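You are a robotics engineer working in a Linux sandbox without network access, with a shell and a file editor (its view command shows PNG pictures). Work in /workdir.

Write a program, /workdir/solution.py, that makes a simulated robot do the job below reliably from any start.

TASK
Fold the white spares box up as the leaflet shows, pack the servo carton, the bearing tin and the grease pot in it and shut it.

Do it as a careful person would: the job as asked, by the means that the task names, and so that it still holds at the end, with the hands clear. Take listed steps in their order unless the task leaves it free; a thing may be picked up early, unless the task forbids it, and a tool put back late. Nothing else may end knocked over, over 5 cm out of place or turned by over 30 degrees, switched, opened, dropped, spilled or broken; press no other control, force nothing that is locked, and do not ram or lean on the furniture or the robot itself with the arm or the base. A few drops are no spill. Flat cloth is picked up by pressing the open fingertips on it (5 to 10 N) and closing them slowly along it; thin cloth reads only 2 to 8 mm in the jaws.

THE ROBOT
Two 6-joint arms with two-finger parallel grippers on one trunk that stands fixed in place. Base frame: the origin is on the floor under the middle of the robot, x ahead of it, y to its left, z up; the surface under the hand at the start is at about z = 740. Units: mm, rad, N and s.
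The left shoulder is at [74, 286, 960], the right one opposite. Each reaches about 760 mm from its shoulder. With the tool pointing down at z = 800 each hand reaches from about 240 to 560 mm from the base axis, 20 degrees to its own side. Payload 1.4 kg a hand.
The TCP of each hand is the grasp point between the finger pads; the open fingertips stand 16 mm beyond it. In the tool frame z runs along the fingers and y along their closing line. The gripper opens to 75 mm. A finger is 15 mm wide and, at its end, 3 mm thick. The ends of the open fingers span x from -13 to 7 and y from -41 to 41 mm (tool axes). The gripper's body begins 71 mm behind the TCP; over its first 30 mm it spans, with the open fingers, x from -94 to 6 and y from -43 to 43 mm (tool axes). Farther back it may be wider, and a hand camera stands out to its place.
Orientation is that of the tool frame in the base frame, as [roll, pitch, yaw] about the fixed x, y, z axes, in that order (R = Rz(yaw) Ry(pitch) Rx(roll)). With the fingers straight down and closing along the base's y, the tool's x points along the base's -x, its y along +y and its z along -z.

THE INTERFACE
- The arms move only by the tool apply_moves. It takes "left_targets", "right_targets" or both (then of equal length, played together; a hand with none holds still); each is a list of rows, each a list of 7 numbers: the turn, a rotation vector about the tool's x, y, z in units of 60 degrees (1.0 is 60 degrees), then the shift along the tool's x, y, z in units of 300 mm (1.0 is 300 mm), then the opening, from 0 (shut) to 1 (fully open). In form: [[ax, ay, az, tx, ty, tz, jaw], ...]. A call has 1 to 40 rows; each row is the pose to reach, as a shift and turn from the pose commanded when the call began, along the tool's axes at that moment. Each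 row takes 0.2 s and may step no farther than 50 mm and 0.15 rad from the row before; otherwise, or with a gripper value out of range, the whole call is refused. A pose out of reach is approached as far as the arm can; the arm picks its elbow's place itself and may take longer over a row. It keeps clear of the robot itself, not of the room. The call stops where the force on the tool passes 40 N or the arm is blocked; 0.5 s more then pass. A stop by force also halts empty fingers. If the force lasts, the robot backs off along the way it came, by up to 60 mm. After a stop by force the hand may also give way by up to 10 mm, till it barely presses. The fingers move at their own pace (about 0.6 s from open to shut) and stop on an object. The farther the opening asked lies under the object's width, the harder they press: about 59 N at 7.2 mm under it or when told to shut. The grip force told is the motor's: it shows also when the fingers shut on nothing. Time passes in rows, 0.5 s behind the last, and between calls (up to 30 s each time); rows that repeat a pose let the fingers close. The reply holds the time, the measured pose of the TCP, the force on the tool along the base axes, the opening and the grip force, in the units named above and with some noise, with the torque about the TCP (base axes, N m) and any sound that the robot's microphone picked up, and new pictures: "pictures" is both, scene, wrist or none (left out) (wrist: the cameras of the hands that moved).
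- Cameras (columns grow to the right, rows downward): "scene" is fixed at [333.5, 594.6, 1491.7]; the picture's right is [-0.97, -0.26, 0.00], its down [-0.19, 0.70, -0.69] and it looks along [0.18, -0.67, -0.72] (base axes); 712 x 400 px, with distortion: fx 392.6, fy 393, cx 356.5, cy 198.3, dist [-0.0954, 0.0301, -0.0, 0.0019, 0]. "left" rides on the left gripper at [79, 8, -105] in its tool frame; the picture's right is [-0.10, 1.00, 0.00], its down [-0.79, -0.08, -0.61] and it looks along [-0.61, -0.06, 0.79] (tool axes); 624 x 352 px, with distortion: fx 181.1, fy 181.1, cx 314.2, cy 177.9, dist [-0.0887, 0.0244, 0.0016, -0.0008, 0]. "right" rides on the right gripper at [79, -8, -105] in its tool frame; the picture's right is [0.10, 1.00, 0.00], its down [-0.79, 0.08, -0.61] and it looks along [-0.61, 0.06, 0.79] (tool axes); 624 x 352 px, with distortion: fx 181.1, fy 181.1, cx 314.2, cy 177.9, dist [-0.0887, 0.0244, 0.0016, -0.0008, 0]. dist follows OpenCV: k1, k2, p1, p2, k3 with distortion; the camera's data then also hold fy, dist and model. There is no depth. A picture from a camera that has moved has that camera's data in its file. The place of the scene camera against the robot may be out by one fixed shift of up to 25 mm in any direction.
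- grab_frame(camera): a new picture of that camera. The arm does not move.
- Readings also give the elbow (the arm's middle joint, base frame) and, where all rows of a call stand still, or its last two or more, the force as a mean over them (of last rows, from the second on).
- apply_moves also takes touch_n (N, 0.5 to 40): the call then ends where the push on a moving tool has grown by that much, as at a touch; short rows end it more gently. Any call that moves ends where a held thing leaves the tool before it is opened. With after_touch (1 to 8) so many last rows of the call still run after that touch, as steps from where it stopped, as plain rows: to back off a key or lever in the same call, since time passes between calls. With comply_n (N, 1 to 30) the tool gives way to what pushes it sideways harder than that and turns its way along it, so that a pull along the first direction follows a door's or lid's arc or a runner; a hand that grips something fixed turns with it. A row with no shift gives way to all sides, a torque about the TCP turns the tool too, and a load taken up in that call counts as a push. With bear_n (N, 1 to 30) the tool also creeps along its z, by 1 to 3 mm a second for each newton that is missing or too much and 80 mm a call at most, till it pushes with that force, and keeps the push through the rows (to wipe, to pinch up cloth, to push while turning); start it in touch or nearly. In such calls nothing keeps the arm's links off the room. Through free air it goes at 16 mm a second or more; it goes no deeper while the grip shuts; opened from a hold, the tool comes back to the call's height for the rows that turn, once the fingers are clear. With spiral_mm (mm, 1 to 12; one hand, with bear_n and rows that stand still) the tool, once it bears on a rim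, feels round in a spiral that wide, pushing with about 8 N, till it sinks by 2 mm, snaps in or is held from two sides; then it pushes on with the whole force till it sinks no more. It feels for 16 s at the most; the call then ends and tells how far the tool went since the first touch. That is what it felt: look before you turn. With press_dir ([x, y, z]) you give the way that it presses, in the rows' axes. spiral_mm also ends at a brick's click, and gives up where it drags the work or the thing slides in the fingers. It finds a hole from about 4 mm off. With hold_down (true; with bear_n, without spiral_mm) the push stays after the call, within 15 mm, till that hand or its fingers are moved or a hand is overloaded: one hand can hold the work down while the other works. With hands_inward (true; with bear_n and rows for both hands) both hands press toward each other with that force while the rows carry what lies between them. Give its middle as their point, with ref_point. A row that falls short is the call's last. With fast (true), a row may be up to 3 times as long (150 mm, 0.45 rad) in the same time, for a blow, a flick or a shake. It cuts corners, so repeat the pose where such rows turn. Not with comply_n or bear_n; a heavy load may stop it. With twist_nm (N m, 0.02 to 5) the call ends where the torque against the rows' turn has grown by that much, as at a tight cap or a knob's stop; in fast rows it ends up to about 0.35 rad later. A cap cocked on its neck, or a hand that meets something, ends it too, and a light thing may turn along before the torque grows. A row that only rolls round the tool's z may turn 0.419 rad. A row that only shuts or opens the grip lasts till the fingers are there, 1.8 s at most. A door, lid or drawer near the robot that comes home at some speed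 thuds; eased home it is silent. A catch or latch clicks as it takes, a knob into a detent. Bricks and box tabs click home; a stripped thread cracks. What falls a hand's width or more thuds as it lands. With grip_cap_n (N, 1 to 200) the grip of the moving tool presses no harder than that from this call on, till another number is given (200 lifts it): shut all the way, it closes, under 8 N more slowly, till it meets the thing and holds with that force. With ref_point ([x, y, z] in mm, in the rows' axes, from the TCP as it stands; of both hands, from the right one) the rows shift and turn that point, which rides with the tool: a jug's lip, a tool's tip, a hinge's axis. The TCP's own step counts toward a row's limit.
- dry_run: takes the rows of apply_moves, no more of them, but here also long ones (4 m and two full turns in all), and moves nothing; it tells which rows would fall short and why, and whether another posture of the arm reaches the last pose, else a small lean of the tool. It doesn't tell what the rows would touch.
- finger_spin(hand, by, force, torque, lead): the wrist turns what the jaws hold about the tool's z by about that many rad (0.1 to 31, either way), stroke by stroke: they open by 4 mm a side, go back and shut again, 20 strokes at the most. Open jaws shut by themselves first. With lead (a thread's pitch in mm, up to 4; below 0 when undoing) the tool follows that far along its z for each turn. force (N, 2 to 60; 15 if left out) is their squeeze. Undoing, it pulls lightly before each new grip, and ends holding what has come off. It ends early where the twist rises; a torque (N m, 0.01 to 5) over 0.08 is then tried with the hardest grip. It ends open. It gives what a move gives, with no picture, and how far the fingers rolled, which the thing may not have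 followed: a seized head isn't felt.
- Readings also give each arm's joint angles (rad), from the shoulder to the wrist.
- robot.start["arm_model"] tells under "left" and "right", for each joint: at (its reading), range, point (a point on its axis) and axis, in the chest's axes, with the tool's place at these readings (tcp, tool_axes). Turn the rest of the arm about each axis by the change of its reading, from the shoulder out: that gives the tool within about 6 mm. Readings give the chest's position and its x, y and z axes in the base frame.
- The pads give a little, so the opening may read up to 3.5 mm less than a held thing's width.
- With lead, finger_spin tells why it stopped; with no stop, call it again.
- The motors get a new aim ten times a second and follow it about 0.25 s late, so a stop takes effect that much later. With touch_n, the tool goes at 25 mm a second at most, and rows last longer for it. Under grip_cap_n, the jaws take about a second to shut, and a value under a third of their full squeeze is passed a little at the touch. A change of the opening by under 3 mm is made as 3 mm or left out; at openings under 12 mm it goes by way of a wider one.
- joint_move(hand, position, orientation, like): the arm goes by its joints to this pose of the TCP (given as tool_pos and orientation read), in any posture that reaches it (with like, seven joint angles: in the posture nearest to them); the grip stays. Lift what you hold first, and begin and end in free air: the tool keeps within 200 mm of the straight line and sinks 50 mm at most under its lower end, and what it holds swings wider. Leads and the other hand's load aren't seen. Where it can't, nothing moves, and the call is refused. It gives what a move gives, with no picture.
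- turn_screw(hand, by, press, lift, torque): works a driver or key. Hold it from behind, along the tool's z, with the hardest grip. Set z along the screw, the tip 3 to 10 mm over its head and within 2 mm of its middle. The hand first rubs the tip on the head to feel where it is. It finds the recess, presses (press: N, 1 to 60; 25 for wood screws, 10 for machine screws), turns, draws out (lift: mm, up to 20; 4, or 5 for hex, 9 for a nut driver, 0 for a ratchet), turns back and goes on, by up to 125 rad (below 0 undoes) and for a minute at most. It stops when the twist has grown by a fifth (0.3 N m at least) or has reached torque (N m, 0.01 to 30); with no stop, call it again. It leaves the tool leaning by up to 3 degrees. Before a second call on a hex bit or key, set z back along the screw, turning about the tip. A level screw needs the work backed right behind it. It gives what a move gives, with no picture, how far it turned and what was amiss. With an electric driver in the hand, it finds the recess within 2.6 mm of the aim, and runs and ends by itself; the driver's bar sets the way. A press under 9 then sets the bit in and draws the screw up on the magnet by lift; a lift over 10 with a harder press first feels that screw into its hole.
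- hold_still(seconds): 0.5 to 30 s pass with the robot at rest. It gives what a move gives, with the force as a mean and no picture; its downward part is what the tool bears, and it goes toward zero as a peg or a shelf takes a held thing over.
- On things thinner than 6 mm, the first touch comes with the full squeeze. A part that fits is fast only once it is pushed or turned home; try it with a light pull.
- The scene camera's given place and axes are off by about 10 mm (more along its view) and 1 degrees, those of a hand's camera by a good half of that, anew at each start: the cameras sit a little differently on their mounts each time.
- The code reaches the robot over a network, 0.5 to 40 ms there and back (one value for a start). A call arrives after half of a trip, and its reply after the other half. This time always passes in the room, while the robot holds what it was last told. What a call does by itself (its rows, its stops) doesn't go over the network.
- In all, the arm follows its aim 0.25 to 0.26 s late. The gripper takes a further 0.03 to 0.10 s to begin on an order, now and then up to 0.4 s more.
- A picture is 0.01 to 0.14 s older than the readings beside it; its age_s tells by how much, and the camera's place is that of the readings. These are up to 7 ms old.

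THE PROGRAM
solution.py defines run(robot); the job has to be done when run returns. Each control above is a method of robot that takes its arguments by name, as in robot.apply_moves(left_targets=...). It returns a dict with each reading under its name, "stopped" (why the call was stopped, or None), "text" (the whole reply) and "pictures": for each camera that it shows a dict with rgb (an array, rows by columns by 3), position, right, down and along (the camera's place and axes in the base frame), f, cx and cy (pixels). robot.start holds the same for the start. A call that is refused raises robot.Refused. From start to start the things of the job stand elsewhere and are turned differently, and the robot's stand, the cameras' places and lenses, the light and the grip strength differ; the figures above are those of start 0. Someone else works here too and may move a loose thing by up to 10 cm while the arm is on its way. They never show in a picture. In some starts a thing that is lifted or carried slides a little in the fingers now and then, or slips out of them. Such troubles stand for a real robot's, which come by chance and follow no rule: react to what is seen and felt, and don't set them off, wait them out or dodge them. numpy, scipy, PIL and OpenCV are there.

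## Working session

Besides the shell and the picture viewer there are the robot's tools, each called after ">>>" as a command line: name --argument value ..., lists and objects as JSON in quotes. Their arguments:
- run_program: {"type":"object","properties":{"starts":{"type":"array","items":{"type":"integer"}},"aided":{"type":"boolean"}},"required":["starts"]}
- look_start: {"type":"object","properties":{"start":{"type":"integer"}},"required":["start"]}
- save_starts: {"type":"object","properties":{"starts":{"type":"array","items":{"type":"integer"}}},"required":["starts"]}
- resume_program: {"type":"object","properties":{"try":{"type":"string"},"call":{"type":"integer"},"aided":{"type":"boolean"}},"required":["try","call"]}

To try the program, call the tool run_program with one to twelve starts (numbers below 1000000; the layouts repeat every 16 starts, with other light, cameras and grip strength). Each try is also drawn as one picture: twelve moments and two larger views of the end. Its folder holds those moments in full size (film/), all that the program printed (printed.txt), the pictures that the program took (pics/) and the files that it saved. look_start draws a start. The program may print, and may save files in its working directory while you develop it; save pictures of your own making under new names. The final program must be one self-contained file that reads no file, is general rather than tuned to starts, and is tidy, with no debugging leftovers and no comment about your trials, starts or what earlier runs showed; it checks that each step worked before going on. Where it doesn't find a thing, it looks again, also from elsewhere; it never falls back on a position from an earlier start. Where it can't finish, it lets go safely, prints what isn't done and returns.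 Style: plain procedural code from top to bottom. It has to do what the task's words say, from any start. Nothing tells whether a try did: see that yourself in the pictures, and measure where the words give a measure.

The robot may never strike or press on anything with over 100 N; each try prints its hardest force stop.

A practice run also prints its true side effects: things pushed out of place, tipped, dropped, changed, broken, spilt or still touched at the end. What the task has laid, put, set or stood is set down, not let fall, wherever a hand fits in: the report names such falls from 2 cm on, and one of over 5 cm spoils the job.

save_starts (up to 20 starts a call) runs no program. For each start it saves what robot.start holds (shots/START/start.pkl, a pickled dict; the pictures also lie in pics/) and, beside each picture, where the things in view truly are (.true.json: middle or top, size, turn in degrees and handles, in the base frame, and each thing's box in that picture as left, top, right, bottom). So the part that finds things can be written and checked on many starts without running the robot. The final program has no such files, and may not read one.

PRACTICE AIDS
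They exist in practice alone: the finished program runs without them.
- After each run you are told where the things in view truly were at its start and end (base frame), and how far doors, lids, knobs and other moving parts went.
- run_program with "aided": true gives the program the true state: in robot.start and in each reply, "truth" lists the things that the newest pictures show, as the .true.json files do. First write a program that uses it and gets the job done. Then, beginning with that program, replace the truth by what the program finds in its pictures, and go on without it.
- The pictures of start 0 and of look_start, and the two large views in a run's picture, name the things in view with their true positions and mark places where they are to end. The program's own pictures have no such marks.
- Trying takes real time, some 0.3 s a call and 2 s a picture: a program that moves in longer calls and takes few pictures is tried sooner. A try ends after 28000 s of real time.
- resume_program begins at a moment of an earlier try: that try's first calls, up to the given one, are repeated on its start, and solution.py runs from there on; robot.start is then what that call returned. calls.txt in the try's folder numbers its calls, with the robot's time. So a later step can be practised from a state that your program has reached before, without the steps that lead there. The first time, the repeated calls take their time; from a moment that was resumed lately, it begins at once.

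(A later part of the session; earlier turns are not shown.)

>>> run_program --starts '[200,201,202,203,204,205,206,207,208,209,210,211]'

```text
start 200: the program ran to its end; ended at 1079 s after 674 calls; force stops 0; side effects: none; picture: runs/078_start200/film.png
truly, at the start (base frame, mm): white spares box middle [400.0, 97.0, 741.0], turned 35.0 degrees; servo carton middle [304.0, -236.0, 750.0], turned -103.0 degrees; white spares box inside top [399.0, 98.0, 743.0], turned 35.0 degrees; bearing tin middle [241.0, -132.0, 749.0], turned -80.0 degrees; grease pot middle [447.0, -189.0, 750.0], turned 170.0 degrees; white spares box left side middle [304.0, 30.0, 741.0], turned to 0.0 degrees (shut 90.0, open 0.0); white spares box left back ear middle [247.0, 112.0, 741.0], turned to 0.0 degrees (shut 90.0, open 0.0); white spares box left front ear middle [361.0, -52.0, 741.0], turned to -0.0 degrees (shut 90.0, open 0.0); white spares box back wall middle [343.0, 179.0, 741.0], turned to -0.0 degrees (shut 90.0, open 0.0); white spares box left lid wing middle [200.0, 198.0, 741.0], turned to 0.0 degrees (shut 90.0, open 0.0); white spares box front wall middle [457.0, 15.0, 741.0], turned to -0.0 degrees (shut 90.0, open 0.0); white spares box wall top middle [473.0, -9.0, 741.0], turned to -0.0 degrees (shut 90.0, open 0.0); white spares box lid middle [289.0, 256.0, 741.0], turned to -0.0 degrees (shut 90.0, open 0.0); white spares box inner wall middle [489.0, -32.0, 741.0], turned to -0.0 degrees (shut 90.0, open 0.0); white spares box right side middle [496.0, 163.0, 741.0], turned to -0.0 degrees (shut 90.0, open 0.0); white spares box right back ear middle [440.0, 245.0, 741.0], turned to 0.0 degrees (shut 90.0, open 0.0)
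truly, at the end (base frame, mm): white spares box middle [462.0, -19.0, 741.0], turned -96.0 degrees; white spares box right side middle [453.0, -111.0, 767.0], turned to 90.0 degrees (shut 90.0, open 0.0); white spares box left side middle [471.0, 72.0, 767.0], turned to 90.0 degrees (shut 90.0, open 0.0); white spares box wall top middle [391.0, -13.0, 793.0], turned to 82.5 degrees (shut 90.0, open 0.0); white spares box inner wall middle [395.0, -13.0, 768.0], turned to 96.6 degrees (shut 90.0, open 0.0); white spares box front wall middle [388.0, -12.0, 767.0], turned to 89.5 degrees (shut 90.0, open 0.0); white spares box lid middle [466.0, -20.0, 789.0], turned to 92.5 degrees (shut 90.0, open 0.0); white spares box back wall middle [535.0, -27.0, 767.0], turned to 90.7 degrees (shut 90.0, open 0.0); leaflet middle [738.0, 145.0, 873.0], turned -89.0 degrees
truly, parts that move: white spares box left side turns from 90 (shut) to 0 (open) degrees: 0 at the start, 0 to 138.8 on the way, 90 at the end; white spares box left back ear turns from 90 (shut) to 0 (open) degrees: 0 at the start, -8.7 to 172 on the way, 97.2 at the end; white spares box left front ear turns from 90 (shut) to 0 (open) degrees: -0 at the start, -8.8 to 148.8 on the way, 89.6 at the end; white spares box back wall turns from 90 (shut) to 0 (open) degrees: -0 at the start, -0.1 to 90.7 on the way, 90.7 at the end; white spares box left lid wing turns from 90 (shut) to 0 (open) degrees: 0 at the start, 0 to 91.4 on the way, 88 at the end; white spares box front wall turns from 90 (shut) to 0 (open) degrees: -0 at the start, -0.4 to 91.3 on the way, 89.5 at the end; white spares box wall top turns from 90 (shut) to 0 (open) degrees: -0 at the start, -0.1 to 97.5 on the way, 82.5 at the end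; white spares box lid turns from 90 (shut) to 0 (open) degrees: -0 at the start, -0.1 to 92.5 on the way, 92.5 at the end
While trying to pack the parts: a move ended early: stopped in row 5 (right hand): the held thing left the tool; the commanded pose is now the measured one
The box is folded, packed and shut.

start 201: the program ran to its end; ended at 1042 s after 645 calls; force stops 0; side effects: none; picture: runs/078_start201/film.png
truly, at the start (base frame, mm): white spares box middle [446.0, 177.0, 741.0], turned -11.0 degrees; servo carton middle [516.0, -150.0, 750.0], turned 79.0 degrees; white spares box inside top [447.0, 179.0, 743.0], turned -11.0 degrees; bearing tin middle [404.0, -118.0, 749.0], turned -38.0 degrees; grease pot middle [314.0, -112.0, 750.0], turned -77.0 degrees; white spares box left side middle [331.0, 201.0, 741.0], turned to 0.0 degrees (shut 90.0, open 0.0); white spares box left back ear middle [351.0, 298.0, 741.0], turned to 0.0 degrees (shut 90.0, open 0.0); white spares box back wall middle [466.0, 275.0, 741.0], turned to -0.0 degrees (shut 90.0, open 0.0); white spares box left front ear middle [312.0, 102.0, 741.0], turned to -0.0 degrees (shut 90.0, open 0.0); white spares box front wall middle [427.0, 80.0, 741.0], turned to -0.0 degrees (shut 90.0, open 0.0); white spares box left lid wing middle [381.0, 392.0, 741.0], turned to 0.0 degrees (shut 90.0, open 0.0); white spares box wall top middle [421.0, 51.0, 741.0], turned to -0.0 degrees (shut 90.0, open 0.0); white spares box lid middle [485.0, 368.0, 741.0], turned to 0.0 degrees (shut 90.0, open 0.0); white spares box inner wall middle [415.0, 23.0, 741.0], turned to -0.0 degrees (shut 90.0, open 0.0); white spares box right side middle [561.0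, 154.0, 741.0], turned to 0.0 degrees (shut 90.0, open 0.0); white spares box right back ear middle [581.0, 252.0, 741.0], turned to 0.0 degrees (shut 90.0, open 0.0)
truly, at the end (base frame, mm): white spares box middle [441.0, -8.0, 741.0], turned -94.0 degrees; white spares box right side middle [435.0, -100.0, 767.0], turned to 90.1 degrees (shut 90.0, open 0.0); white spares box left side middle [448.0, 83.0, 767.0], turned to 90.1 degrees (shut 90.0, open 0.0); white spares box wall top middle [370.0, -3.0, 793.0], turned to 81.7 degrees (shut 90.0, open 0.0); white spares box inner wall middle [374.0, -4.0, 768.0], turned to 97.4 degrees (shut 90.0, open 0.0); white spares box front wall middle [367.0, -3.0, 767.0], turned to 89.5 degrees (shut 90.0, open 0.0); white spares box lid middle [446.0, -9.0, 789.0], turned to 92.5 degrees (shut 90.0, open 0.0); white spares box back wall middle [515.0, -14.0, 767.0], turned to 90.8 degrees (shut 90.0, open 0.0); leaflet middle [724.0, 125.0, 873.0], turned -93.0 degrees
truly, parts that move: white spares box left side turns from 90 (shut) to 0 (open) degrees: 0 at the start, 0 to 138.1 on the way, 90.1 at the end; white spares box left back ear turns from 90 (shut) to 0 (open) degrees: 0 at the start, -7.2 to 172 on the way, 99.5 at the end; white spares box back wall turns from 90 (shut) to 0 (open) degrees: -0 at the start, -0.4 to 90.8 on the way, 90.8 at the end; white spares box left front ear turns from 90 (shut) to 0 (open) degrees: -0 at the start, -7.3 to 147 on the way, 89.6 at the end; white spares box front wall turns from 90 (shut) to 0 (open) degrees: -0 at the start, -0.4 to 91.1 on the way, 89.5 at the end; white spares box left lid wing turns from 90 (shut) to 0 (open) degrees: 0 at the start,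 0 to 92.1 on the way, 88 at the end; white spares box wall top turns from 90 (shut) to 0 (open) degrees: -0 at the start, -0.1 to 97.1 on the way, 81.7 at the end; white spares box lid turns from 90 (shut) to 0 (open) degrees: 0 at the start, -0.2 to 92.5 on the way, 92.5 at the end
The box is folded, packed and shut.

start 202: the program ran to its end; ended at 990 s after 618 calls; force stops 0; side effects: none; picture: runs/078_start202/film.png
truly, at the start (base frame, mm): white spares box middle [320.0, 136.0, 741.0], turned 31.0 degrees; servo carton middle [342.0, -252.0, 750.0], turned -135.0 degrees; white spares box inside top [320.0, 138.0, 743.0], turned 31.0 degrees; bearing tin middle [257.0, -127.0, 749.0], turned -80.0 degrees; grease pot middle [465.0, -140.0, 750.0], turned -166.0 degrees; white spares box right side middle [421.0, 197.0, 741.0], turned to -0.0 degrees (shut 90.0, open 0.0); white spares box front wall middle [372.0, 51.0, 741.0], turned to -0.0 degrees (shut 90.0, open 0.0); white spares box back wall middle [269.0, 222.0, 741.0], turned to -0.0 degrees (shut 90.0, open 0.0); white spares box right back ear middle [369.0, 282.0, 741.0], turned to 0.0 degrees (shut 90.0, open 0.0); white spares box right front ear middle [472.0, 112.0, 741.0], turned to -0.0 degrees (shut 90.0, open 0.0); white spares box wall top middle [387.0, 27.0, 741.0], turned to -0.0 degrees (shut 90.0, open 0.0); white spares box inner wall middle [402.0, 2.0, 741.0], turned to -0.0 degrees (shut 90.0, open 0.0); white spares box left side middle [220.0, 76.0, 741.0], turned to 0.0 degrees (shut 90.0, open 0.0); white spares box left front ear middle [272.0, -10.0, 741.0], turned to -0.0 degrees (shut 90.0, open 0.0); white spares box left back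 ear middle [169.0, 160.0, 741.0], turned to 0.0 degrees (shut 90.0, open 0.0); white spares box lid middle [219.0, 302.0, 741.0], turned to -0.0 degrees (shut 90.0, open 0.0)
truly, at the end (base frame, mm): white spares box right side middle [429.0, -109.0, 767.0], turned to 90.1 degrees (shut 90.0, open 0.0); white spares box left side middle [442.0, 74.0, 767.0], turned to 90.1 degrees (shut 90.0, open 0.0); white spares box wall top middle [365.0, -13.0, 793.0], turned to 82.5 degrees (shut 90.0, open 0.0); white spares box inner wall middle [369.0, -13.0, 768.0], turned to 96.7 degrees (shut 90.0, open 0.0); white spares box front wall middle [361.0, -12.0, 767.0], turned to 89.5 degrees (shut 90.0, open 0.0); white spares box lid middle [440.0, -18.0, 789.0], turned to 92.4 degrees (shut 90.0, open 0.0); leaflet middle [687.0, 205.0, 873.0], turned -96.0 degrees; white spares box back wall middle [509.0, -23.0, 767.0], turned to 90.8 degrees (shut 90.0, open 0.0)
truly, parts that move: white spares box right side turns from 90 (shut) to 0 (open) degrees: -0 at the start, -0 to 139.7 on the way, 90.1 at the end; white spares box front wall turns from 90 (shut) to 0 (open) degrees: -0 at the start, -0.2 to 90.5 on the way, 89.5 at the end; white spares box back wall turns from 90 (shut) to 0 (open) degrees: -0 at the start, -0.1 to 90.8 on the way, 90.8 at the end; white spares box right back ear turns from 90 (shut) to 0 (open) degrees: 0 at the start, -10.5 to 172 on the way, 99.3 at the end; white spares box right front ear turns from 90 (shut) to 0 (open) degrees: -0 at the start, -10.6 to 156.9 on the way, 89.6 at the end; white spares box wall top turns from 90 (shut) to 0 (open) degrees: -0 at the start, -0.1 to 97 on the way, 82.5 at the end; white spares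 box inner wall turns from 90 (shut) to 0 (open) degrees: -0 at the start, -0 to 108.2 on the way, 96.7 at the end; white spares box left side turns from 90 (shut) to 0 (open) degrees: 0 at the start, 0 to 140.9 on the way, 90.1 at the end
The box is folded, packed and shut.

start 203: the program ran to its end; ended at 1096 s after 672 calls; force stops 2, the hardest at 40 N; side effects: none; picture: runs/078_start203/film.png
truly, at the start (base frame, mm): white spares box middle [417.0, 243.0, 741.0], turned 165.0 degrees; servo carton middle [337.0, -155.0, 750.0], turned 55.0 degrees; white spares box inside top [416.0, 242.0, 743.0], turned 165.0 degrees; bearing tin middle [254.0, -87.0, 749.0], turned 87.0 degrees; grease pot middle [475.0, -170.0, 750.0], turned -22.0 degrees; white spares box back wall middle [390.0, 147.0, 741.0], turned to -0.0 degrees (shut 90.0, open 0.0); white spares box lid flap middle [342.0, -31.0, 741.0], turned to 0.0 degrees (shut 90.0, open 0.0); white spares box right back ear middle [278.0, 178.0, 741.0], turned to 0.0 degrees (shut 90.0, open 0.0); white spares box right side middle [304.0, 274.0, 741.0], turned to 0.0 degrees (shut 90.0, open 0.0); white spares box lid middle [366.0, 56.0, 741.0], turned to 0.0 degrees (shut 90.0, open 0.0); white spares box right lid wing middle [262.0, 81.0, 741.0], turned to 0.0 degrees (shut 90.0, open 0.0); white spares box left back ear middle [504.0, 117.0, 741.0], turned to 0.0 degrees (shut 90.0, open 0.0); white spares box front wall middle [443.0, 340.0, 741.0], turned to -0.0 degrees (shut 90.0, open 0.0); white spares box left side middle [530.0, 213.0, 741.0], turned to 0.0 degrees (shut 90.0, open 0.0); white spares box right front ear middle [330.0, 371.0, 741.0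], turned to -0.0 degrees (shut 90.0, open 0.0); white spares box wall top middle [450.0, 368.0, 741.0], turned to -0.0 degrees (shut 90.0, open 0.0)
truly, at the end (base frame, mm): white spares box left side middle [452.0, 102.0, 767.0], turned to 90.0 degrees (shut 90.0, open 0.0); white spares box right side middle [455.0, -81.0, 767.0], turned to 90.0 degrees (shut 90.0, open 0.0); white spares box right front ear middle [384.0, -53.0, 767.0], turned to 89.6 degrees (shut 90.0, open 0.0); white spares box wall top middle [383.0, 9.0, 793.0], turned to 82.2 degrees (shut 90.0, open 0.0); white spares box front wall middle [380.0, 9.0, 767.0], turned to 89.5 degrees (shut 90.0, open 0.0); white spares box inner wall middle [387.0, 9.0, 768.0], turned to 96.9 degrees (shut 90.0, open 0.0); white spares box lid middle [458.0, 10.0, 789.0], turned to 92.3 degrees (shut 90.0, open 0.0); white spares box back wall middle [528.0, 11.0, 767.0], turned to 90.7 degrees (shut 90.0, open 0.0); leaflet middle [718.0, 107.0, 873.0], turned -106.0 degrees
truly, parts that move: white spares box back wall turns from 90 (shut) to 0 (open) degrees: -0 at the start, -0.3 to 90.7 on the way, 90.7 at the end; white spares box lid flap turns from 90 (shut) to 0 (open) degrees: 0 at the start, 0 to 165.8 on the way, 98.4 at the end; white spares box right back ear turns from 90 (shut) to 0 (open) degrees: 0 at the start, -18.4 to 172 on the way, 98.2 at the end; white spares box right side turns from 90 (shut) to 0 (open) degrees: 0 at the start, 0 to 142.8 on the way, 90 at the end; white spares box lid turns from 90 (shut) to 0 (open) degrees: 0 at the start, -0.1 to 92.3 on the way, 92.3 at the end; white spares box right lid wing turns from 90 (shut) to 0 (open) degrees: 0 at the start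, 0 to 91.3 on the way, 88 at the end; white spares box left back ear turns from 90 (shut) to 0 (open) degrees: 0 at the start, -3.6 to 172 on the way, 98.3 at the end; white spares box front wall turns from 90 (shut) to 0 (open) degrees: -0 at the start, -0.2 to 91.1 on the way, 89.5 at the end
While trying to move the grease pot aside: the fingers did not get the grease pot
While trying to move the servo carton aside: a move ended early: stopped in row 5 (right hand): the held thing left the tool; the commanded pose is now the measured one
While trying to fold up side wall -1: a move ended early: stopped in row 11 (left hand): the force on the tool passed its limit at 40 N (the readings are from after the stop); the commanded pose is now the measured one
While trying to raise the front: a move ended early: stopped in row 10 (left hand): the force on the tool passed its limit at 40 N (the readings are from after the stop); the commanded pose is now the measured one
The box is folded, packed and shut.

start 204: the program ran to its end; ended at 996 s after 607 calls; force stops 0; side effects: none; picture: runs/078_start204/film.png
truly, at the start (base frame, mm): white spares box middle [438.0, 121.0, 741.0], turned -4.0 degrees; servo carton middle [333.0, -188.0, 750.0], turned 3.0 degrees; white spares box inside top [438.0, 123.0, 743.0], turned -4.0 degrees; bearing tin middle [474.0, -195.0, 749.0], turned 97.0 degrees; grease pot middle [477.0, -122.0, 750.0], turned -127.0 degrees; white spares box left side middle [321.0, 129.0, 741.0], turned to 0.0 degrees (shut 90.0, open 0.0); white spares box left back ear middle [328.0, 228.0, 741.0], turned to 0.0 degrees (shut 90.0, open 0.0); white spares box back wall middle [445.0, 220.0, 741.0], turned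 to -0.0 degrees (shut 90.0, open 0.0); white spares box left front ear middle [314.0, 29.0, 741.0], turned to -0.0 degrees (shut 90.0, open 0.0); white spares box left lid wing middle [345.0, 325.0, 741.0], turned to 0.0 degrees (shut 90.0, open 0.0); white spares box front wall middle [431.0, 21.0, 741.0], turned to -0.0 degrees (shut 90.0, open 0.0); white spares box lid middle [451.0, 315.0, 741.0], turned to 0.0 degrees (shut 90.0, open 0.0); white spares box wall top middle [429.0, -7.0, 741.0], turned to -0.0 degrees (shut 90.0, open 0.0); white spares box right side middle [554.0, 113.0, 741.0], turned to 0.0 degrees (shut 90.0, open 0.0); white spares box right back ear middle [561.0, 212.0, 741.0], turned to 0.0 degrees (shut 90.0, open 0.0); white spares box inner wall middle [427.0, -36.0, 741.0], turned to -0.0 degrees (shut 90.0, open 0.0)
truly, at the end (base frame, mm): white spares box middle [425.0, -7.0, 741.0], turned -92.0 degrees; white spares box right side middle [423.0, -99.0, 767.0], turned to 90.1 degrees (shut 90.0, open 0.0); white spares box left side middle [428.0, 84.0, 767.0], turned to 90.1 degrees (shut 90.0, open 0.0); white spares box left front ear middle [356.0, 57.0, 767.0], turned to 89.6 degrees (shut 90.0, open 0.0); white spares box wall top middle [354.0, -5.0, 793.0], turned to 82.5 degrees (shut 90.0, open 0.0); white spares box front wall middle [351.0, -5.0, 767.0], turned to 89.5 degrees (shut 90.0, open 0.0); white spares box inner wall middle [358.0, -5.0, 768.0], turned to 96.7 degrees (shut 90.0, open 0.0); white spares box lid middle [430.0, -7.0, 789.0], turned to 92.4 degrees (shut 90.0, open 0.0); white spares box back wall middle [499.0, -9.0, 767.0], turned to 90.7 degrees (shut 90.0, open 0.0)
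truly, parts that move: white spares box left side turns from 90 (shut) to 0 (open) degrees: 0 at the start, 0 to 137.8 on the way, 90.1 at the end; white spares box left back ear turns from 90 (shut) to 0 (open) degrees: 0 at the start, -6.5 to 172 on the way, 99.2 at the end; white spares box back wall turns from 90 (shut) to 0 (open) degrees: -0 at the start, -0.2 to 90.8 on the way, 90.7 at the end; white spares box left front ear turns from 90 (shut) to 0 (open) degrees: -0 at the start, -6.6 to 145.3 on the way, 89.6 at the end; white spares box left lid wing turns from 90 (shut) to 0 (open) degrees: 0 at the start, -0.1 to 91.7 on the way, 88 at the end; white spares box front wall turns from 90 (shut) to 0 (open) degrees: -0 at the start, -0.3 to 90.5 on the way, 89.5 at the end; white spares box lid turns from 90 (shut) to 0 (open) degrees: 0 at the start, -0.5 to 92.4 on the way, 92.4 at the end; white spares box wall top turns from 90 (shut) to 0 (open) degrees: -0 at the start, -0.1 to 97.2 on the way, 82.5 at the end
The box is folded, packed and shut.

start 205: the program ran to its end; ended at 1017 s after 617 calls; force stops 0; side effects: none; picture: runs/078_start205/film.png
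truly, at the start (base frame, mm): white spares box middle [455.0, 145.0, 741.0], turned 32.0 degrees; servo carton middle [309.0, -126.0, 750.0], turned 170.0 degrees; white spares box inside top [454.0, 146.0, 743.0], turned 32.0 degrees; bearing tin middle [441.0, -116.0, 749.0], turned -53.0 degrees; grease pot middle [563.0, -260.0, 750.0], turned -136.0 degrees; white spares box left back ear middle [303.0, 166.0, 741.0], turned to 0.0 degrees (shut 90.0, open 0.0); white spares box left side middle [356.0, 82.0, 741.0], turned to 0.0 degrees (shut 90.0, open 0.0); white spares box left front ear middle [409.0, -2.0, 741.0], turned to -0.0 degrees (shut 90.0, open 0.0); white spares box left lid wing middle [259.0, 254.0, 741.0], turned to 0.0 degrees (shut 90.0, open 0.0); white spares box back wall middle [401.0, 229.0, 741.0], turned to -0.0 degrees (shut 90.0, open 0.0); white spares box lid middle [350.0, 309.0, 741.0], turned to -0.0 degrees (shut 90.0, open 0.0); white spares box front wall middle [508.0, 61.0, 741.0], turned to -0.0 degrees (shut 90.0, open 0.0); white spares box inner wall middle [539.0, 12.0, 741.0], turned to -0.0 degrees (shut 90.0, open 0.0); white spares box wall top middle [524.0, 36.0, 741.0], turned to -0.0 degrees (shut 90.0, open 0.0); white spares box right back ear middle [500.0, 291.0, 741.0], turned to 0.0 degrees (shut 90.0, open 0.0); white spares box lid flap middle [302.0, 385.0, 741.0], turned to 0.0 degrees (shut 90.0, open 0.0)
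truly, at the end (base frame, mm): white spares box middle [438.0, -13.0, 741.0], turned -94.0 degrees; white spares box right side middle [432.0, -104.0, 767.0], turned to 90.1 degrees (shut 90.0, open 0.0); white spares box left side middle [444.0, 78.0, 767.0], turned to 90.1 degrees (shut 90.0, open 0.0); white spares box wall top middle [367.0, -8.0, 793.0], turned to 82.8 degrees (shut 90.0, open 0.0); white spares box inner wall middle [371.0, -9.0, 768.0], turned to 96.3 degrees (shut 90.0, open 0.0); white spares box front wall middle [364.0, -8.0, 767.0], turned to 89.5 degrees (shut 90.0, open 0.0); white spares box lid middle [442.0, -13.0, 789.0], turned to 92.3 degrees (shut 90.0, open 0.0); white spares box back wall middle [512.0, -18.0, 767.0], turned to 90.8 degrees (shut 90.0, open 0.0)
truly, parts that move: white spares box left back ear turns from 90 (shut) to 0 (open) degrees: 0 at the start, -12.4 to 172 on the way, 99.9 at the end; white spares box left side turns from 90 (shut) to 0 (open) degrees: 0 at the start, 0 to 140.6 on the way, 90.1 at the end; white spares box left front ear turns from 90 (shut) to 0 (open) degrees: -0 at the start, -12.4 to 148 on the way, 89.6 at the end; white spares box left lid wing turns from 90 (shut) to 0 (open) degrees: 0 at the start, 0 to 92.3 on the way, 88 at the end; white spares box back wall turns from 90 (shut) to 0 (open) degrees: -0 at the start, -0.2 to 90.8 on the way, 90.8 at the end; white spares box lid turns from 90 (shut) to 0 (open) degrees: -0 at the start, -0.6 to 92.3 on the way, 92.3 at the end; white spares box front wall turns from 90 (shut) to 0 (open) degrees: -0 at the start, -0.3 to 90.9 on the way, 89.5 at the end; white spares box inner wall turns from 90 (shut) to 0 (open) degrees: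 -0 at the start, -0 to 109.2 on the way, 96.3 at the end
The box is folded, packed and shut.

start 206: the program ran to its end; ended at 1001 s after 593 calls; force stops 0; side effects: none; picture: runs/078_start206/film.png
truly, at the start (base frame, mm): white spares box middle [424.0, 61.0, 741.0], turned 8.0 degrees; servo carton middle [335.0, -195.0, 750.0], turned 60.0 degrees; white spares box inside top [424.0, 63.0, 743.0], turned 8.0 degrees; bearing tin middle [350.0, -319.0, 749.0], turned 143.0 degrees; grease pot middle [445.0, -208.0, 750.0], turned 8.0 degrees; white spares box left side middle [308.0, 45.0, 741.0], turned to 0.0 degrees (shut 90.0, open 0.0); white spares box left back ear middle [295.0, 143.0, 741.0], turned to 0.0 degrees (shut 90.0, open 0.0); white spares box back wall middle [410.0, 160.0, 741.0], turned to -0.0 degrees (shut 90.0, open 0.0); white spares box left lid wing middle [291.0, 242.0, 741.0], turned to 0.0 degrees (shut 90.0, open 0.0); white spares box left front ear middle [322.0, -54.0, 741.0], turned to -0.0 degrees (shut 90.0, open 0.0); white spares box lid middle [397.0, 253.0, 741.0], turned to 0.0 degrees (shut 90.0, open 0.0); white spares box front wall middle [438.0, -38.0, 741.0], turned to -0.0 degrees (shut 90.0, open 0.0); white spares box inner wall middle [446.0, -94.0, 741.0], turned to -0.0 degrees (shut 90.0, open 0.0); white spares box wall top middle [442.0, -66.0, 741.0], turned to -0.0 degrees (shut 90.0, open 0.0); white spares box right side middle [540.0, 77.0, 741.0], turned to 0.0 degrees (shut 90.0, open 0.0); white spares box right back ear middle [526.0, 176.0, 741.0], turned to 0.0 degrees (shut 90.0, open 0.0)
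truly, at the end (base frame, mm): white spares box middle [425.0, -146.0, 741.0], turned -74.0 degrees; servo carton middle [422.0, -357.0, 750.0], turned -13.0 degrees; white spares box inside top [427.0, -145.0, 743.0], turned -74.0 degrees; bearing tin middle [350.0, -319.0, 749.0], turned 143.0 degrees; grease pot middle [446.0, -186.0, 753.0], turned -32.0 degrees; white spares box wall top middle [357.0, -166.0, 793.0], turned to 81.7 degrees (shut 90.0, open 0.0); white spares box lid flap middle [612.0, -91.0, 883.0], turned to 99.4 degrees (shut 90.0, open 0.0); white spares box inner wall middle [361.0, -165.0, 768.0], turned to 97.4 degrees (shut 90.0, open 0.0); white spares box front wall middle [354.0, -167.0, 767.0], turned to 89.5 degrees (shut 90.0, open 0.0)
truly, parts that move: white spares box left side turns from 90 (shut) to 0 (open) degrees: 0 at the start, 0 to 140.2 on the way, 88.8 at the end; white spares box left back ear turns from 90 (shut) to 0 (open) degrees: 0 at the start, -11.5 to 172 on the way, 99.8 at the end; white spares box back wall turns from 90 (shut) to 0 (open) degrees: -0 at the start, -0.1 to 42.4 on the way, 36.8 at the end; white spares box left lid wing turns from 90 (shut) to 0 (open) degrees: 0 at the start, 0 to 0.2 on the way, 0.2 at the end; white spares box left front ear turns from 90 (shut) to 0 (open) degrees: -0 at the start, -11.6 to 148.7 on the way, 89.6 at the end; white spares box lid turns from 90 (shut) to 0 (open) degrees: 0 at the start, -0.3 to 28.3 on the way, 8.7 at the end; white spares box front wall turns from 90 (shut) to 0 (open) degrees: -0 at the start, -0.3 to 90.5 on the way, 89.5 at the end; white spares box inner wall turns from 90 (shut) to 0 (open) degrees: -0 at the start, -0 to 108.6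 on the way, 97.4 at the end
While trying to pack the parts: something was in the way of the grease pot
While trying to look at the box: the right hand does not reach [ 509. -260.  880.]
While trying to look at the box: the right hand does not reach [ 509. -260.  970.]
While trying to look at the box: the right hand does not reach [ 509. -260.  920.]
While trying to pack the parts: the box was not found again
While trying to look at the box: the right hand does not reach [ 509. -260.  880.]
While trying to look at the box: the right hand does not reach [ 509. -260.  970.]
While trying to look at the box: the right hand does not reach [ 509. -260.  920.]
Gave up: the box was not found again.  Not done: pack the parts, shut the box.

start 207: the program ran to its end; ended at 1075 s after 666 calls; force stops 1, the hardest at 40 N; side effects: none; picture: runs/078_start207/film.png
truly, at the start (base frame, mm): white spares box middle [308.0, 181.0, 741.0], turned 18.0 degrees; servo carton middle [425.0, -84.0, 750.0], turned 88.0 degrees; white spares box inside top [307.0, 183.0, 743.0], turned 18.0 degrees; bearing tin middle [365.0, -207.0, 749.0], turned 128.0 degrees; grease pot middle [451.0, -208.0, 750.0], turned 78.0 degrees; white spares box front wall middle [338.0, 86.0, 741.0], turned to -0.0 degrees (shut 90.0, open 0.0); white spares box wall top middle [347.0, 59.0, 741.0], turned to -0.0 degrees (shut 90.0, open 0.0); white spares box inner wall middle [356.0, 32.0, 741.0], turned to -0.0 degrees (shut 90.0, open 0.0); white spares box left front ear middle [227.0, 50.0, 741.0], turned to -0.0 degrees (shut 90.0, open 0.0); white spares box left side middle [196.0, 145.0, 741.0], turned to 0.0 degrees (shut 90.0, open 0.0); white spares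 box right front ear middle [450.0, 122.0, 741.0], turned to -0.0 degrees (shut 90.0, open 0.0); white spares box right side middle [419.0, 217.0, 741.0], turned to 0.0 degrees (shut 90.0, open 0.0); white spares box back wall middle [277.0, 276.0, 741.0], turned to -0.0 degrees (shut 90.0, open 0.0); white spares box left back ear middle [166.0, 239.0, 741.0], turned to 0.0 degrees (shut 90.0, open 0.0); white spares box right back ear middle [388.0, 311.0, 741.0], turned to 0.0 degrees (shut 90.0, open 0.0); white spares box lid middle [248.0, 366.0, 741.0], turned to -0.0 degrees (shut 90.0, open 0.0)
truly, at the end (base frame, mm): white spares box middle [435.0, -14.0, 741.0], turned -92.0 degrees; white spares box right side middle [432.0, -105.0, 767.0], turned to 90.1 degrees (shut 90.0, open 0.0); white spares box left side middle [438.0, 77.0, 767.0], turned to 90.1 degrees (shut 90.0, open 0.0); white spares box wall top middle [364.0, -12.0, 793.0], turned to 82.6 degrees (shut 90.0, open 0.0); leaflet middle [649.0, 170.0, 873.0], turned -92.0 degrees; white spares box front wall middle [361.0, -12.0, 767.0], turned to 89.5 degrees (shut 90.0, open 0.0); white spares box inner wall middle [368.0, -12.0, 768.0], turned to 96.5 degrees (shut 90.0, open 0.0); white spares box lid flap middle [376.0, -12.0, 764.0], turned to 101.3 degrees (shut 90.0, open 0.0); white spares box lid middle [440.0, -14.0, 789.0], turned to 92.4 degrees (shut 90.0, open 0.0); white spares box back wall middle [509.0, -16.0, 767.0], turned to 90.8 degrees (shut 90.0, open 0.0)
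truly, parts that move: white spares box front wall turns from 90 (shut) to 0 (open) degrees: -0 at the start, -0.3 to 90.5 on the way, 89.5 at the end; white spares box wall top turns from 90 (shut) to 0 (open) degrees: -0 at the start, -0.1 to 102 on the way, 82.6 at the end; white spares box inner wall turns from 90 (shut) to 0 (open) degrees: -0 at the start, -1.2 to 108.3 on the way, 96.5 at the end; white spares box left front ear turns from 90 (shut) to 0 (open) degrees: -0 at the start, -6.1 to 145.9 on the way, 89.6 at the end; white spares box left side turns from 90 (shut) to 0 (open) degrees: 0 at the start, 0 to 137.5 on the way, 90.1 at the end; white spares box right front ear turns from 90 (shut) to 0 (open) degrees: -0 at the start, -8.5 to 147.2 on the way, 89.6 at the end; white spares box right side turns from 90 (shut) to 0 (open) degrees: 0 at the start, 0 to 138.7 on the way, 90.1 at the end; white spares box back wall turns from 90 (shut) to 0 (open) degrees: -0 at the start, -0.1 to 90.8 on the way, 90.8 at the end
While trying to move the servo carton aside: the fingers did not get the servo carton
While trying to slide the flat box: a move ended early: stopped in row 14 (right hand): the force on the tool passed its limit at 40 N (the readings are from after the stop); the commanded pose is now the measured one
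The box is folded, packed and shut.

start 208: the program ran to its end; ended at 1051 s after 649 calls; force stops 2, the hardest at 40 N; side effects: none; picture: runs/078_start208/film.png
truly, at the start (base frame, mm): white spares box middle [419.0, -33.0, 741.0], turned 28.0 degrees; servo carton middle [520.0, -328.0, 750.0], turned 93.0 degrees; white spares box inside top [418.0, -32.0, 743.0], turned 28.0 degrees; bearing tin middle [435.0, -282.0, 749.0], turned -64.0 degrees; grease pot middle [580.0, -243.0, 750.0], turned -107.0 degrees; white spares box left back ear middle [269.0, -2.0, 741.0], turned to 0.0 degrees (shut 90.0, open 0.0); white spares box left lid wing middle [232.0, 90.0, 741.0], turned to 0.0 degrees (shut 90.0, open 0.0); white spares box back wall middle [372.0, 55.0, 741.0], turned to -0.0 degrees (shut 90.0, open 0.0); white spares box left side middle [316.0, -89.0, 741.0], turned to 0.0 degrees (shut 90.0, open 0.0); white spares box lid middle [327.0, 138.0, 741.0], turned to -0.0 degrees (shut 90.0, open 0.0); white spares box lid flap middle [284.0, 217.0, 741.0], turned to 0.0 degrees (shut 90.0, open 0.0); white spares box left front ear middle [364.0, -177.0, 741.0], turned to -0.0 degrees (shut 90.0, open 0.0); white spares box right back ear middle [475.0, 110.0, 741.0], turned to 0.0 degrees (shut 90.0, open 0.0); white spares box right lid wing middle [419.0, 191.0, 741.0], turned to 0.0 degrees (shut 90.0, open 0.0); white spares box front wall middle [467.0, -121.0, 741.0], turned to -0.0 degrees (shut 90.0, open 0.0); white spares box right side middle [522.0, 23.0, 741.0], turned to 0.0 degrees (shut 90.0, open 0.0)
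truly, at the end (base frame, mm): white spares box middle [439.0, -28.0, 741.0], turned -96.0 degrees; white spares box right side middle [429.0, -119.0, 767.0], turned to 90.0 degrees (shut 90.0, open 0.0); white spares box left side middle [448.0, 63.0, 767.0], turned to 90.1 degrees (shut 90.0, open 0.0); white spares box left front ear middle [375.0, 42.0, 767.0], turned to 89.6 degrees (shut 90.0, open 0.0); white spares box wall top middle [368.0, -20.0, 793.0], turned to 82.0 degrees (shut 90.0, open 0.0); white spares box inner wall middle [372.0, -21.0, 768.0], turned to 97.2 degrees (shut 90.0, open 0.0); white spares box front wall middle [365.0, -20.0, 767.0], turned to 89.5 degrees (shut 90.0, open 0.0); white spares box lid flap middle [379.0, -21.0, 765.0], turned to 99.9 degrees (shut 90.0, open 0.0); white spares box lid middle [443.0, -28.0, 789.0], turned to 92.3 degrees (shut 90.0, open 0.0); white spares box back wall middle [512.0, -35.0, 767.0], turned to 90.8 degrees (shut 90.0, open 0.0)
truly, parts that move: white spares box left back ear turns from 90 (shut) to 0 (open) degrees: 0 at the start, -9.7 to 172 on the way, 99.5 at the end; white spares box left lid wing turns from 90 (shut) to 0 (open) degrees: 0 at the start, -0.1 to 95.7 on the way, 88 at the end; white spares box back wall turns from 90 (shut) to 0 (open) degrees: -0 at the start, -0.3 to 90.8 on the way, 90.8 at the end; white spares box left side turns from 90 (shut) to 0 (open) degrees: 0 at the start, 0 to 139.3 on the way, 90.1 at the end; white spares box lid turns from 90 (shut) to 0 (open) degrees: -0 at the start, -0.2 to 92.3 on the way, 92.3 at the end; white spares box lid flap turns from 90 (shut) to 0 (open) degrees: 0 at the start, 0 to 169.1 on the way, 99.9 at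 the end; white spares box left front ear turns from 90 (shut) to 0 (open) degrees: -0 at the start, -9.8 to 147.1 on the way, 89.6 at the end; white spares box right back ear turns from 90 (shut) to 0 (open) degrees: 0 at the start, -6.7 to 172 on the way, 99.2 at the end
While trying to lift the edge of the front: a move ended early: stopped in row 9 (right hand): the force on the tool passed its limit at 40 N (the readings are from after the stop); the commanded pose is now the measured one
While trying to fold the flap: a move ended early: stopped in row 7 (left hand): the force on the tool passed its limit at 40 N (the readings are from after the stop); the commanded pose is now the measured one
The box is folded, packed and shut.

start 209: the program ran to its end; ended at 1048 s after 634 calls; force stops 0; side effects: none; picture: runs/078_start209/film.png
truly, at the start (base frame, mm): white spares box middle [431.0, 132.0, 741.0], turned 1.0 degrees; servo carton middle [405.0, -156.0, 750.0], turned 145.0 degrees; white spares box inside top [431.0, 134.0, 743.0], turned 1.0 degrees; bearing tin middle [570.0, -155.0, 749.0], turned 97.0 degrees; grease pot middle [615.0, -75.0, 750.0], turned -112.0 degrees; white spares box left side middle [314.0, 129.0, 741.0], turned to -0.0 degrees (shut 90.0, open 0.0); white spares box left front ear middle [316.0, 29.0, 741.0], turned to -0.0 degrees (shut 90.0, open 0.0); white spares box left back ear middle [311.0, 228.0, 741.0], turned to 0.0 degrees (shut 90.0, open 0.0); white spares box front wall middle [433.0, 32.0, 741.0], turned to -0.0 degrees (shut 90.0, open 0.0); white spares box wall top middle [434.0, 3.0, 741.0], turned to -0.0 degrees (shut 90.0, open 0.0); white spares box back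 wall middle [428.0, 232.0, 741.0], turned to -0.0 degrees (shut 90.0, open 0.0); white spares box inner wall middle [435.0, -25.0, 741.0], turned to -0.0 degrees (shut 90.0, open 0.0); white spares box left lid wing middle [319.0, 327.0, 741.0], turned to 0.0 degrees (shut 90.0, open 0.0); white spares box right side middle [548.0, 135.0, 741.0], turned to 0.0 degrees (shut 90.0, open 0.0); white spares box right front ear middle [550.0, 35.0, 741.0], turned to -0.0 degrees (shut 90.0, open 0.0); white spares box lid middle [426.0, 326.0, 741.0], turned to -0.0 degrees (shut 90.0, open 0.0)
truly, at the end (base frame, mm): white spares box middle [446.0, 0.0, 741.0], turned -92.0 degrees; white spares box right side middle [443.0, -92.0, 767.0], turned to 90.1 degrees (shut 90.0, open 0.0); white spares box right lid wing middle [446.0, -88.0, 769.0], turned to 88.0 degrees (shut 90.0, open 0.0); white spares box left side middle [450.0, 91.0, 767.0], turned to 90.1 degrees (shut 90.0, open 0.0); white spares box left front ear middle [378.0, 64.0, 767.0], turned to 89.6 degrees (shut 90.0, open 0.0); white spares box wall top middle [375.0, 2.0, 793.0], turned to 81.8 degrees (shut 90.0, open 0.0); white spares box inner wall middle [379.0, 2.0, 768.0], turned to 97.4 degrees (shut 90.0, open 0.0); white spares box front wall middle [372.0, 2.0, 767.0], turned to 89.5 degrees (shut 90.0, open 0.0); white spares box lid flap middle [387.0, 2.0, 764.0], turned to 100.7 degrees (shut 90.0, open 0.0); white spares box lid middle [451.0, 0.0, 789.0], turned to 92.4 degrees (shut 90.0, open 0.0); white spares box back wall middle [520.0, -3.0, 767.0], turned to 90.8 degrees (shut 90.0, open 0.0)
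truly, parts that move: white spares box left side turns from 90 (shut) to 0 (open) degrees: -0 at the start, -0 to 136.7 on the way, 90.1 at the end; white spares box left front ear turns from 90 (shut) to 0 (open) degrees: -0 at the start, -4.5 to 147.5 on the way, 89.6 at the end; white spares box left back ear turns from 90 (shut) to 0 (open) degrees: 0 at the start, -4.4 to 172 on the way, 99.8 at the end; white spares box front wall turns from 90 (shut) to 0 (open) degrees: -0 at the start, -0.3 to 91 on the way, 89.5 at the end; white spares box wall top turns from 90 (shut) to 0 (open) degrees: -0 at the start, -0.1 to 97.7 on the way, 81.8 at the end; white spares box back wall turns from 90 (shut) to 0 (open) degrees: -0 at the start, -0.3 to 90.8 on the way, 90.8 at the end; white spares box inner wall turns from 90 (shut) to 0 (open) degrees: -0 at the start, -0 to 108.3 on the way, 97.4 at the end; white spares box left lid wing turns from 90 (shut) to 0 (open) degrees: 0 at the start, 0 to 92.8 on the way, 88 at the end
The box is folded, packed and shut.

start 210: the program ran to its end; ended at 1181 s after 720 calls; force stops 0; side effects: none; picture: runs/078_start210/film.png
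truly, at the start (base frame, mm): white spares box middle [468.0, 12.0, 741.0], turned -21.0 degrees; servo carton middle [484.0, -246.0, 750.0], turned -7.0 degrees; white spares box inside top [468.0, 13.0, 743.0], turned -21.0 degrees; bearing tin middle [387.0, -313.0, 749.0], turned 52.0 degrees; grease pot middle [383.0, -173.0, 750.0], turned -117.0 degrees; white spares box left side middle [358.0, 53.0, 741.0], turned to 0.0 degrees (shut 90.0, open 0.0); white spares box left front ear middle [323.0, -41.0, 741.0], turned to -0.0 degrees (shut 90.0, open 0.0); white spares box left back ear middle [393.0, 146.0, 741.0], turned to 0.0 degrees (shut 90.0, open 0.0); white spares box front wall middle [433.0, -82.0, 741.0], turned to -0.0 degrees (shut 90.0, open 0.0); white spares box wall top middle [423.0, -109.0, 741.0], turned to -0.0 degrees (shut 90.0, open 0.0); white spares box inner wall middle [413.0, -135.0, 741.0], turned to -0.0 degrees (shut 90.0, open 0.0); white spares box back wall middle [503.0, 105.0, 741.0], turned to -0.0 degrees (shut 90.0, open 0.0); white spares box left lid wing middle [438.0, 234.0, 741.0], turned to 0.0 degrees (shut 90.0, open 0.0); white spares box lid middle [536.0, 194.0, 741.0], turned to 0.0 degrees (shut 90.0, open 0.0); white spares box right side middle [578.0, -29.0, 741.0], turned to 0.0 degrees (shut 90.0, open 0.0); white spares box right front ear middle [542.0, -123.0, 741.0], turned to -0.0 degrees (shut 90.0, open 0.0)
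truly, at the end (base frame, mm): white spares box middle [405.0, -59.0, 742.0], turned -5.0 degrees; servo carton middle [512.0, -310.0, 750.0], turned -1.0 degrees; white spares box inside top [405.0, -58.0, 743.0], turned -5.0 degrees; bearing tin middle [387.0, -313.0, 749.0], turned 52.0 degrees; grease pot middle [457.0, -357.0, 750.0], turned -149.0 degrees; white spares box wall top middle [398.0, -130.0, 793.0], turned to 82.2 degrees (shut 90.0, open 0.0); white spares box front wall middle [398.0, -133.0, 767.0], turned to 89.5 degrees (shut 90.0, open 0.0); white spares box inner wall middle [399.0, -126.0, 768.0], turned to 96.9 degrees (shut 90.0, open 0.0); white spares box lid flap middle [428.0, 195.0, 832.0], turned to 1.3 degrees (shut 90.0, open 0.0); white spares box right side middle [496.0, -68.0, 767.0], turned to 88.9 degrees (shut 90.0, open 0.0); white spares box left side middle [313.0, -51.0, 767.0], turned to 88.9 degrees (shut 90.0, open 0.0); white spares box left back ear middle [347.0, 12.0, 768.0], turned to 99.6 degrees (shut 90.0, open 0.0); white spares box right back ear middle [477.0, 15.0, 768.0], turned to 70.7 degrees (shut 90.0, open 0.0); white spares box left lid wing middle [316.0, 134.0, 783.0], turned to -0.3 degrees (shut 90.0, open 0.0); white spares box lid middle [421.0, 122.0, 781.0], turned to 35.1 degrees (shut 90.0, open 0.0); white spares box back wall middle [414.0, 40.0, 742.0], turned to -0.5 degrees (shut 90.0, open 0.0)
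truly, parts that move: white spares box left side turns from 90 (shut) to 0 (open) degrees: 0 at the start, 0 to 137.1 on the way, 88.9 at the end; white spares box left front ear turns from 90 (shut) to 0 (open) degrees: -0 at the start, -5.1 to 147.6 on the way, 89.6 at the end; white spares box left back ear turns from 90 (shut) to 0 (open) degrees: 0 at the start, -5.1 to 172 on the way, 99.6 at the end; white spares box front wall turns from 90 (shut) to 0 (open) degrees: -0 at the start, -0.4 to 91.2 on the way, 89.5 at the end; white spares box wall top turns from 90 (shut) to 0 (open) degrees: -0 at the start, -0.1 to 97 on the way, 82.2 at the end; white spares box inner wall turns from 90 (shut) to 0 (open) degrees: -0 at the start, -0.5 to 107.1 on the way, 96.9 at the end; white spares box back wall turns from 90 (shut) to 0 (open) degrees: -0 at the start, -2.2 to 0.2 on the way, -0.5 at the end; white spares box left lid wing turns from 90 (shut) to 0 (open) degrees: 0 at the start, -0.6 to 0 on the way, -0.3 at the end
While trying to fold the lid: could not raise the back wall
Gave up: could not raise the back wall.  Not done: fold the lid, pack the parts, shut the box.

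start 211: the program ran to its end; ended at 1106 s after 680 calls; force stops 0; side effects: none; picture: runs/078_start211/film.png
truly, at the start (base frame, mm): white spares box middle [337.0, 188.0, 741.0], turned -174.0 degrees; servo carton middle [273.0, -190.0, 750.0], turned -175.0 degrees; white spares box inside top [337.0, 186.0, 743.0], turned -174.0 degrees; bearing tin middle [467.0, -204.0, 749.0], turned 70.0 degrees; grease pot middle [190.0, -85.0, 750.0], turned 11.0 degrees; white spares box right back ear middle [231.0, 76.0, 741.0], turned to 0.0 degrees (shut 90.0, open 0.0); white spares box right side middle [220.0, 175.0, 741.0], turned to 0.0 degrees (shut 90.0, open 0.0); white spares box back wall middle [348.0, 89.0, 741.0], turned to -0.0 degrees (shut 90.0, open 0.0); white spares box right lid wing middle [253.0, -20.0, 741.0], turned to 0.0 degrees (shut 90.0, open 0.0); white spares box lid middle [358.0, -5.0, 741.0], turned to 0.0 degrees (shut 90.0, open 0.0); white spares box right front ear middle [209.0, 274.0, 741.0], turned to -0.0 degrees (shut 90.0, open 0.0); white spares box front wall middle [325.0, 287.0, 741.0], turned to -0.0 degrees (shut 90.0, open 0.0); white spares box left back ear middle [464.0, 103.0, 741.0], turned to 0.0 degrees (shut 90.0, open 0.0); white spares box wall top middle [322.0, 316.0, 741.0], turned to -0.0 degrees (shut 90.0, open 0.0); white spares box left side middle [453.0, 201.0, 741.0], turned to 0.0 degrees (shut 90.0, open 0.0); white spares box lid flap middle [369.0, -94.0, 741.0], turned to 0.0 degrees (shut 90.0, open 0.0)
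truly, at the end (base frame, mm): white spares box left side middle [432.0, 103.0, 767.0], turned to 89.9 degrees (shut 90.0, open 0.0); white spares box right side middle [430.0, -80.0, 767.0], turned to 89.9 degrees (shut 90.0, open 0.0); white spares box wall top middle [360.0, 12.0, 793.0], turned to 81.9 degrees (shut 90.0, open 0.0); white spares box inner wall middle [364.0, 12.0, 768.0], turned to 97.2 degrees (shut 90.0, open 0.0); white spares box front wall middle [357.0, 12.0, 767.0], turned to 89.5 degrees (shut 90.0, open 0.0); white spares box lid middle [436.0, 12.0, 789.0], turned to 92.4 degrees (shut 90.0, open 0.0); leaflet middle [623.0, 116.0, 873.0], turned -90.0 degrees; taped cardboard box middle [714.0, -320.0, 800.0], turned -94.0 degrees; white spares box back wall middle [505.0, 11.0, 767.0], turned to 90.6 degrees (shut 90.0, open 0.0)
truly, parts that move: white spares box right back ear turns from 90 (shut) to 0 (open) degrees: 0 at the start, -0.3 to 172 on the way, 96.1 at the end; white spares box right side turns from 90 (shut) to 0 (open) degrees: 0 at the start, 0 to 134.3 on the way, 89.9 at the end; white spares box back wall turns from 90 (shut) to 0 (open) degrees: -0 at the start, -0.1 to 90.7 on the way, 90.6 at the end; white spares box right lid wing turns from 90 (shut) to 0 (open) degrees: 0 at the start, 0 to 94.3 on the way, 88 at the end; white spares box lid turns from 90 (shut) to 0 (open) degrees: 0 at the start, -0.5 to 92.4 on the way, 92.4 at the end; white spares box right front ear turns from 90 (shut) to 0 (open) degrees: -0 at the start, -0.3 to 146.9 on the way, 89.6 at the end; white spares box front wall turns from 90 (shut) to 0 (open) degrees: -0 at the start, -0.2 to 90.8 on the way, 89.5 at the end;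 white spares box left back ear turns from 90 (shut) to 0 (open) degrees: 0 at the start, -10.7 to 172 on the way, 95.9 at the end
While trying to move the bearing tin aside: the fingers did not get the bearing tin
While trying to fold in the ears 1: a move ended early: row 14 (row 14: the arm would meet the robot's body; short by 4.0 mm and 0.122 rad)
The box is folded, packed and shut.
```

```bash
cd /workdir; ls runs/078_start206/pics | grep png | tail -22 | tr '\n' ' '; echo; tail -50 runs/078_start206/calls.txt | tr '\n' ';'; echo; ls runs/078_start210/pics | grep png | tail -64 | tr '\n' ' '
```

```text
480_right.png 491_left.png 493_right.png 516_left.png 518_right.png 538_left.png 540_right.png 552_left.png 554_right.png 565_left.png 567_right.png 571_right.png 574_right.png 578_right.png 592_left.png 594_right.png 597_left.png 599_right.png 601_scene.png 604_left.png 606_right.png 608_scene.png 
544 877.2 s hold_still;545 877.2 s grab_frame;546 878.2 s hold_still;547 878.3 s grab_frame;548 909.2 s apply_moves;549 910.3 s hold_still;550 910.3 s grab_frame;551 911.4 s hold_still;552 911.4 s grab_frame;553 912.5 s hold_still;554 912.5 s grab_frame;555 947.5 s apply_moves;556 948.8 s apply_moves;557 950.8 s apply_moves;558 954.2 s apply_moves;559 954.9 s apply_moves;560 956.3 s apply_moves;561 957.7 s apply_moves;562 960.0 s apply_moves;563 961.0 s apply_moves;564 962.1 s apply_moves;565 963.1 s apply_moves;566 965.5 s apply_moves;567 966.5 s apply_moves;568 967.7 s apply_moves;569 968.6 s apply_moves;570 970.8 s apply_moves;571 971.8 s apply_moves;572 972.9 s apply_moves;573 973.9 s apply_moves;574 975.0 s apply_moves;575 976.0 s apply_moves;576 977.2 s apply_moves;577 978.2 s apply_moves;578 980.5 s apply_moves;579 981.6 s apply_moves;580 982.7 s apply_moves;581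 983.8 s apply_moves;582 986.7 s apply_moves;583 987.7 s apply_moves;584 988.9 s apply_moves;585 990.0 s apply_moves;586 993.1 s apply_moves;587 994.1 s apply_moves;588 995.3 s apply_moves;589 996.5 s apply_moves;590 997.7 s apply_moves;591 999.0 s apply_moves;592 1000.1 s apply_moves;593 1001.2 s apply_moves;
123_left.png 125_right.png 139_left.png 141_right.png 154_left.png 156_right.png 193_left.png 195_right.png 207_left.png 209_right.png 222_left.png 224_right.png 259_left.png 261_right.png 273_left.png 275_right.png 287_left.png 289_right.png 314_left.png 316_right.png 341_left.png 343_right.png 359_left.png 361_right.png 379_left.png 381_right.png 393_left.png 395_right.png 439_left.png 441_right.png 456_left.png 458_right.png 468_left.png 470_right.png 491_left.png 493_right.png 512_left.png 514_right.png 533_left.png 535_right.png 554_left.png 556_right.png 575_left.png 577_right.png 596_left.png 598_right.png 618_left.png 620_right.png 627_left.png 629_right.png 649_left.png 651_right.png 670_left.png 672_right.png 690_left.png 692_right.png 711_left.png 713_right.png 732_left.png 734_right.png 752_left.png 754_right.png 774_left.png 776_right.png 
```

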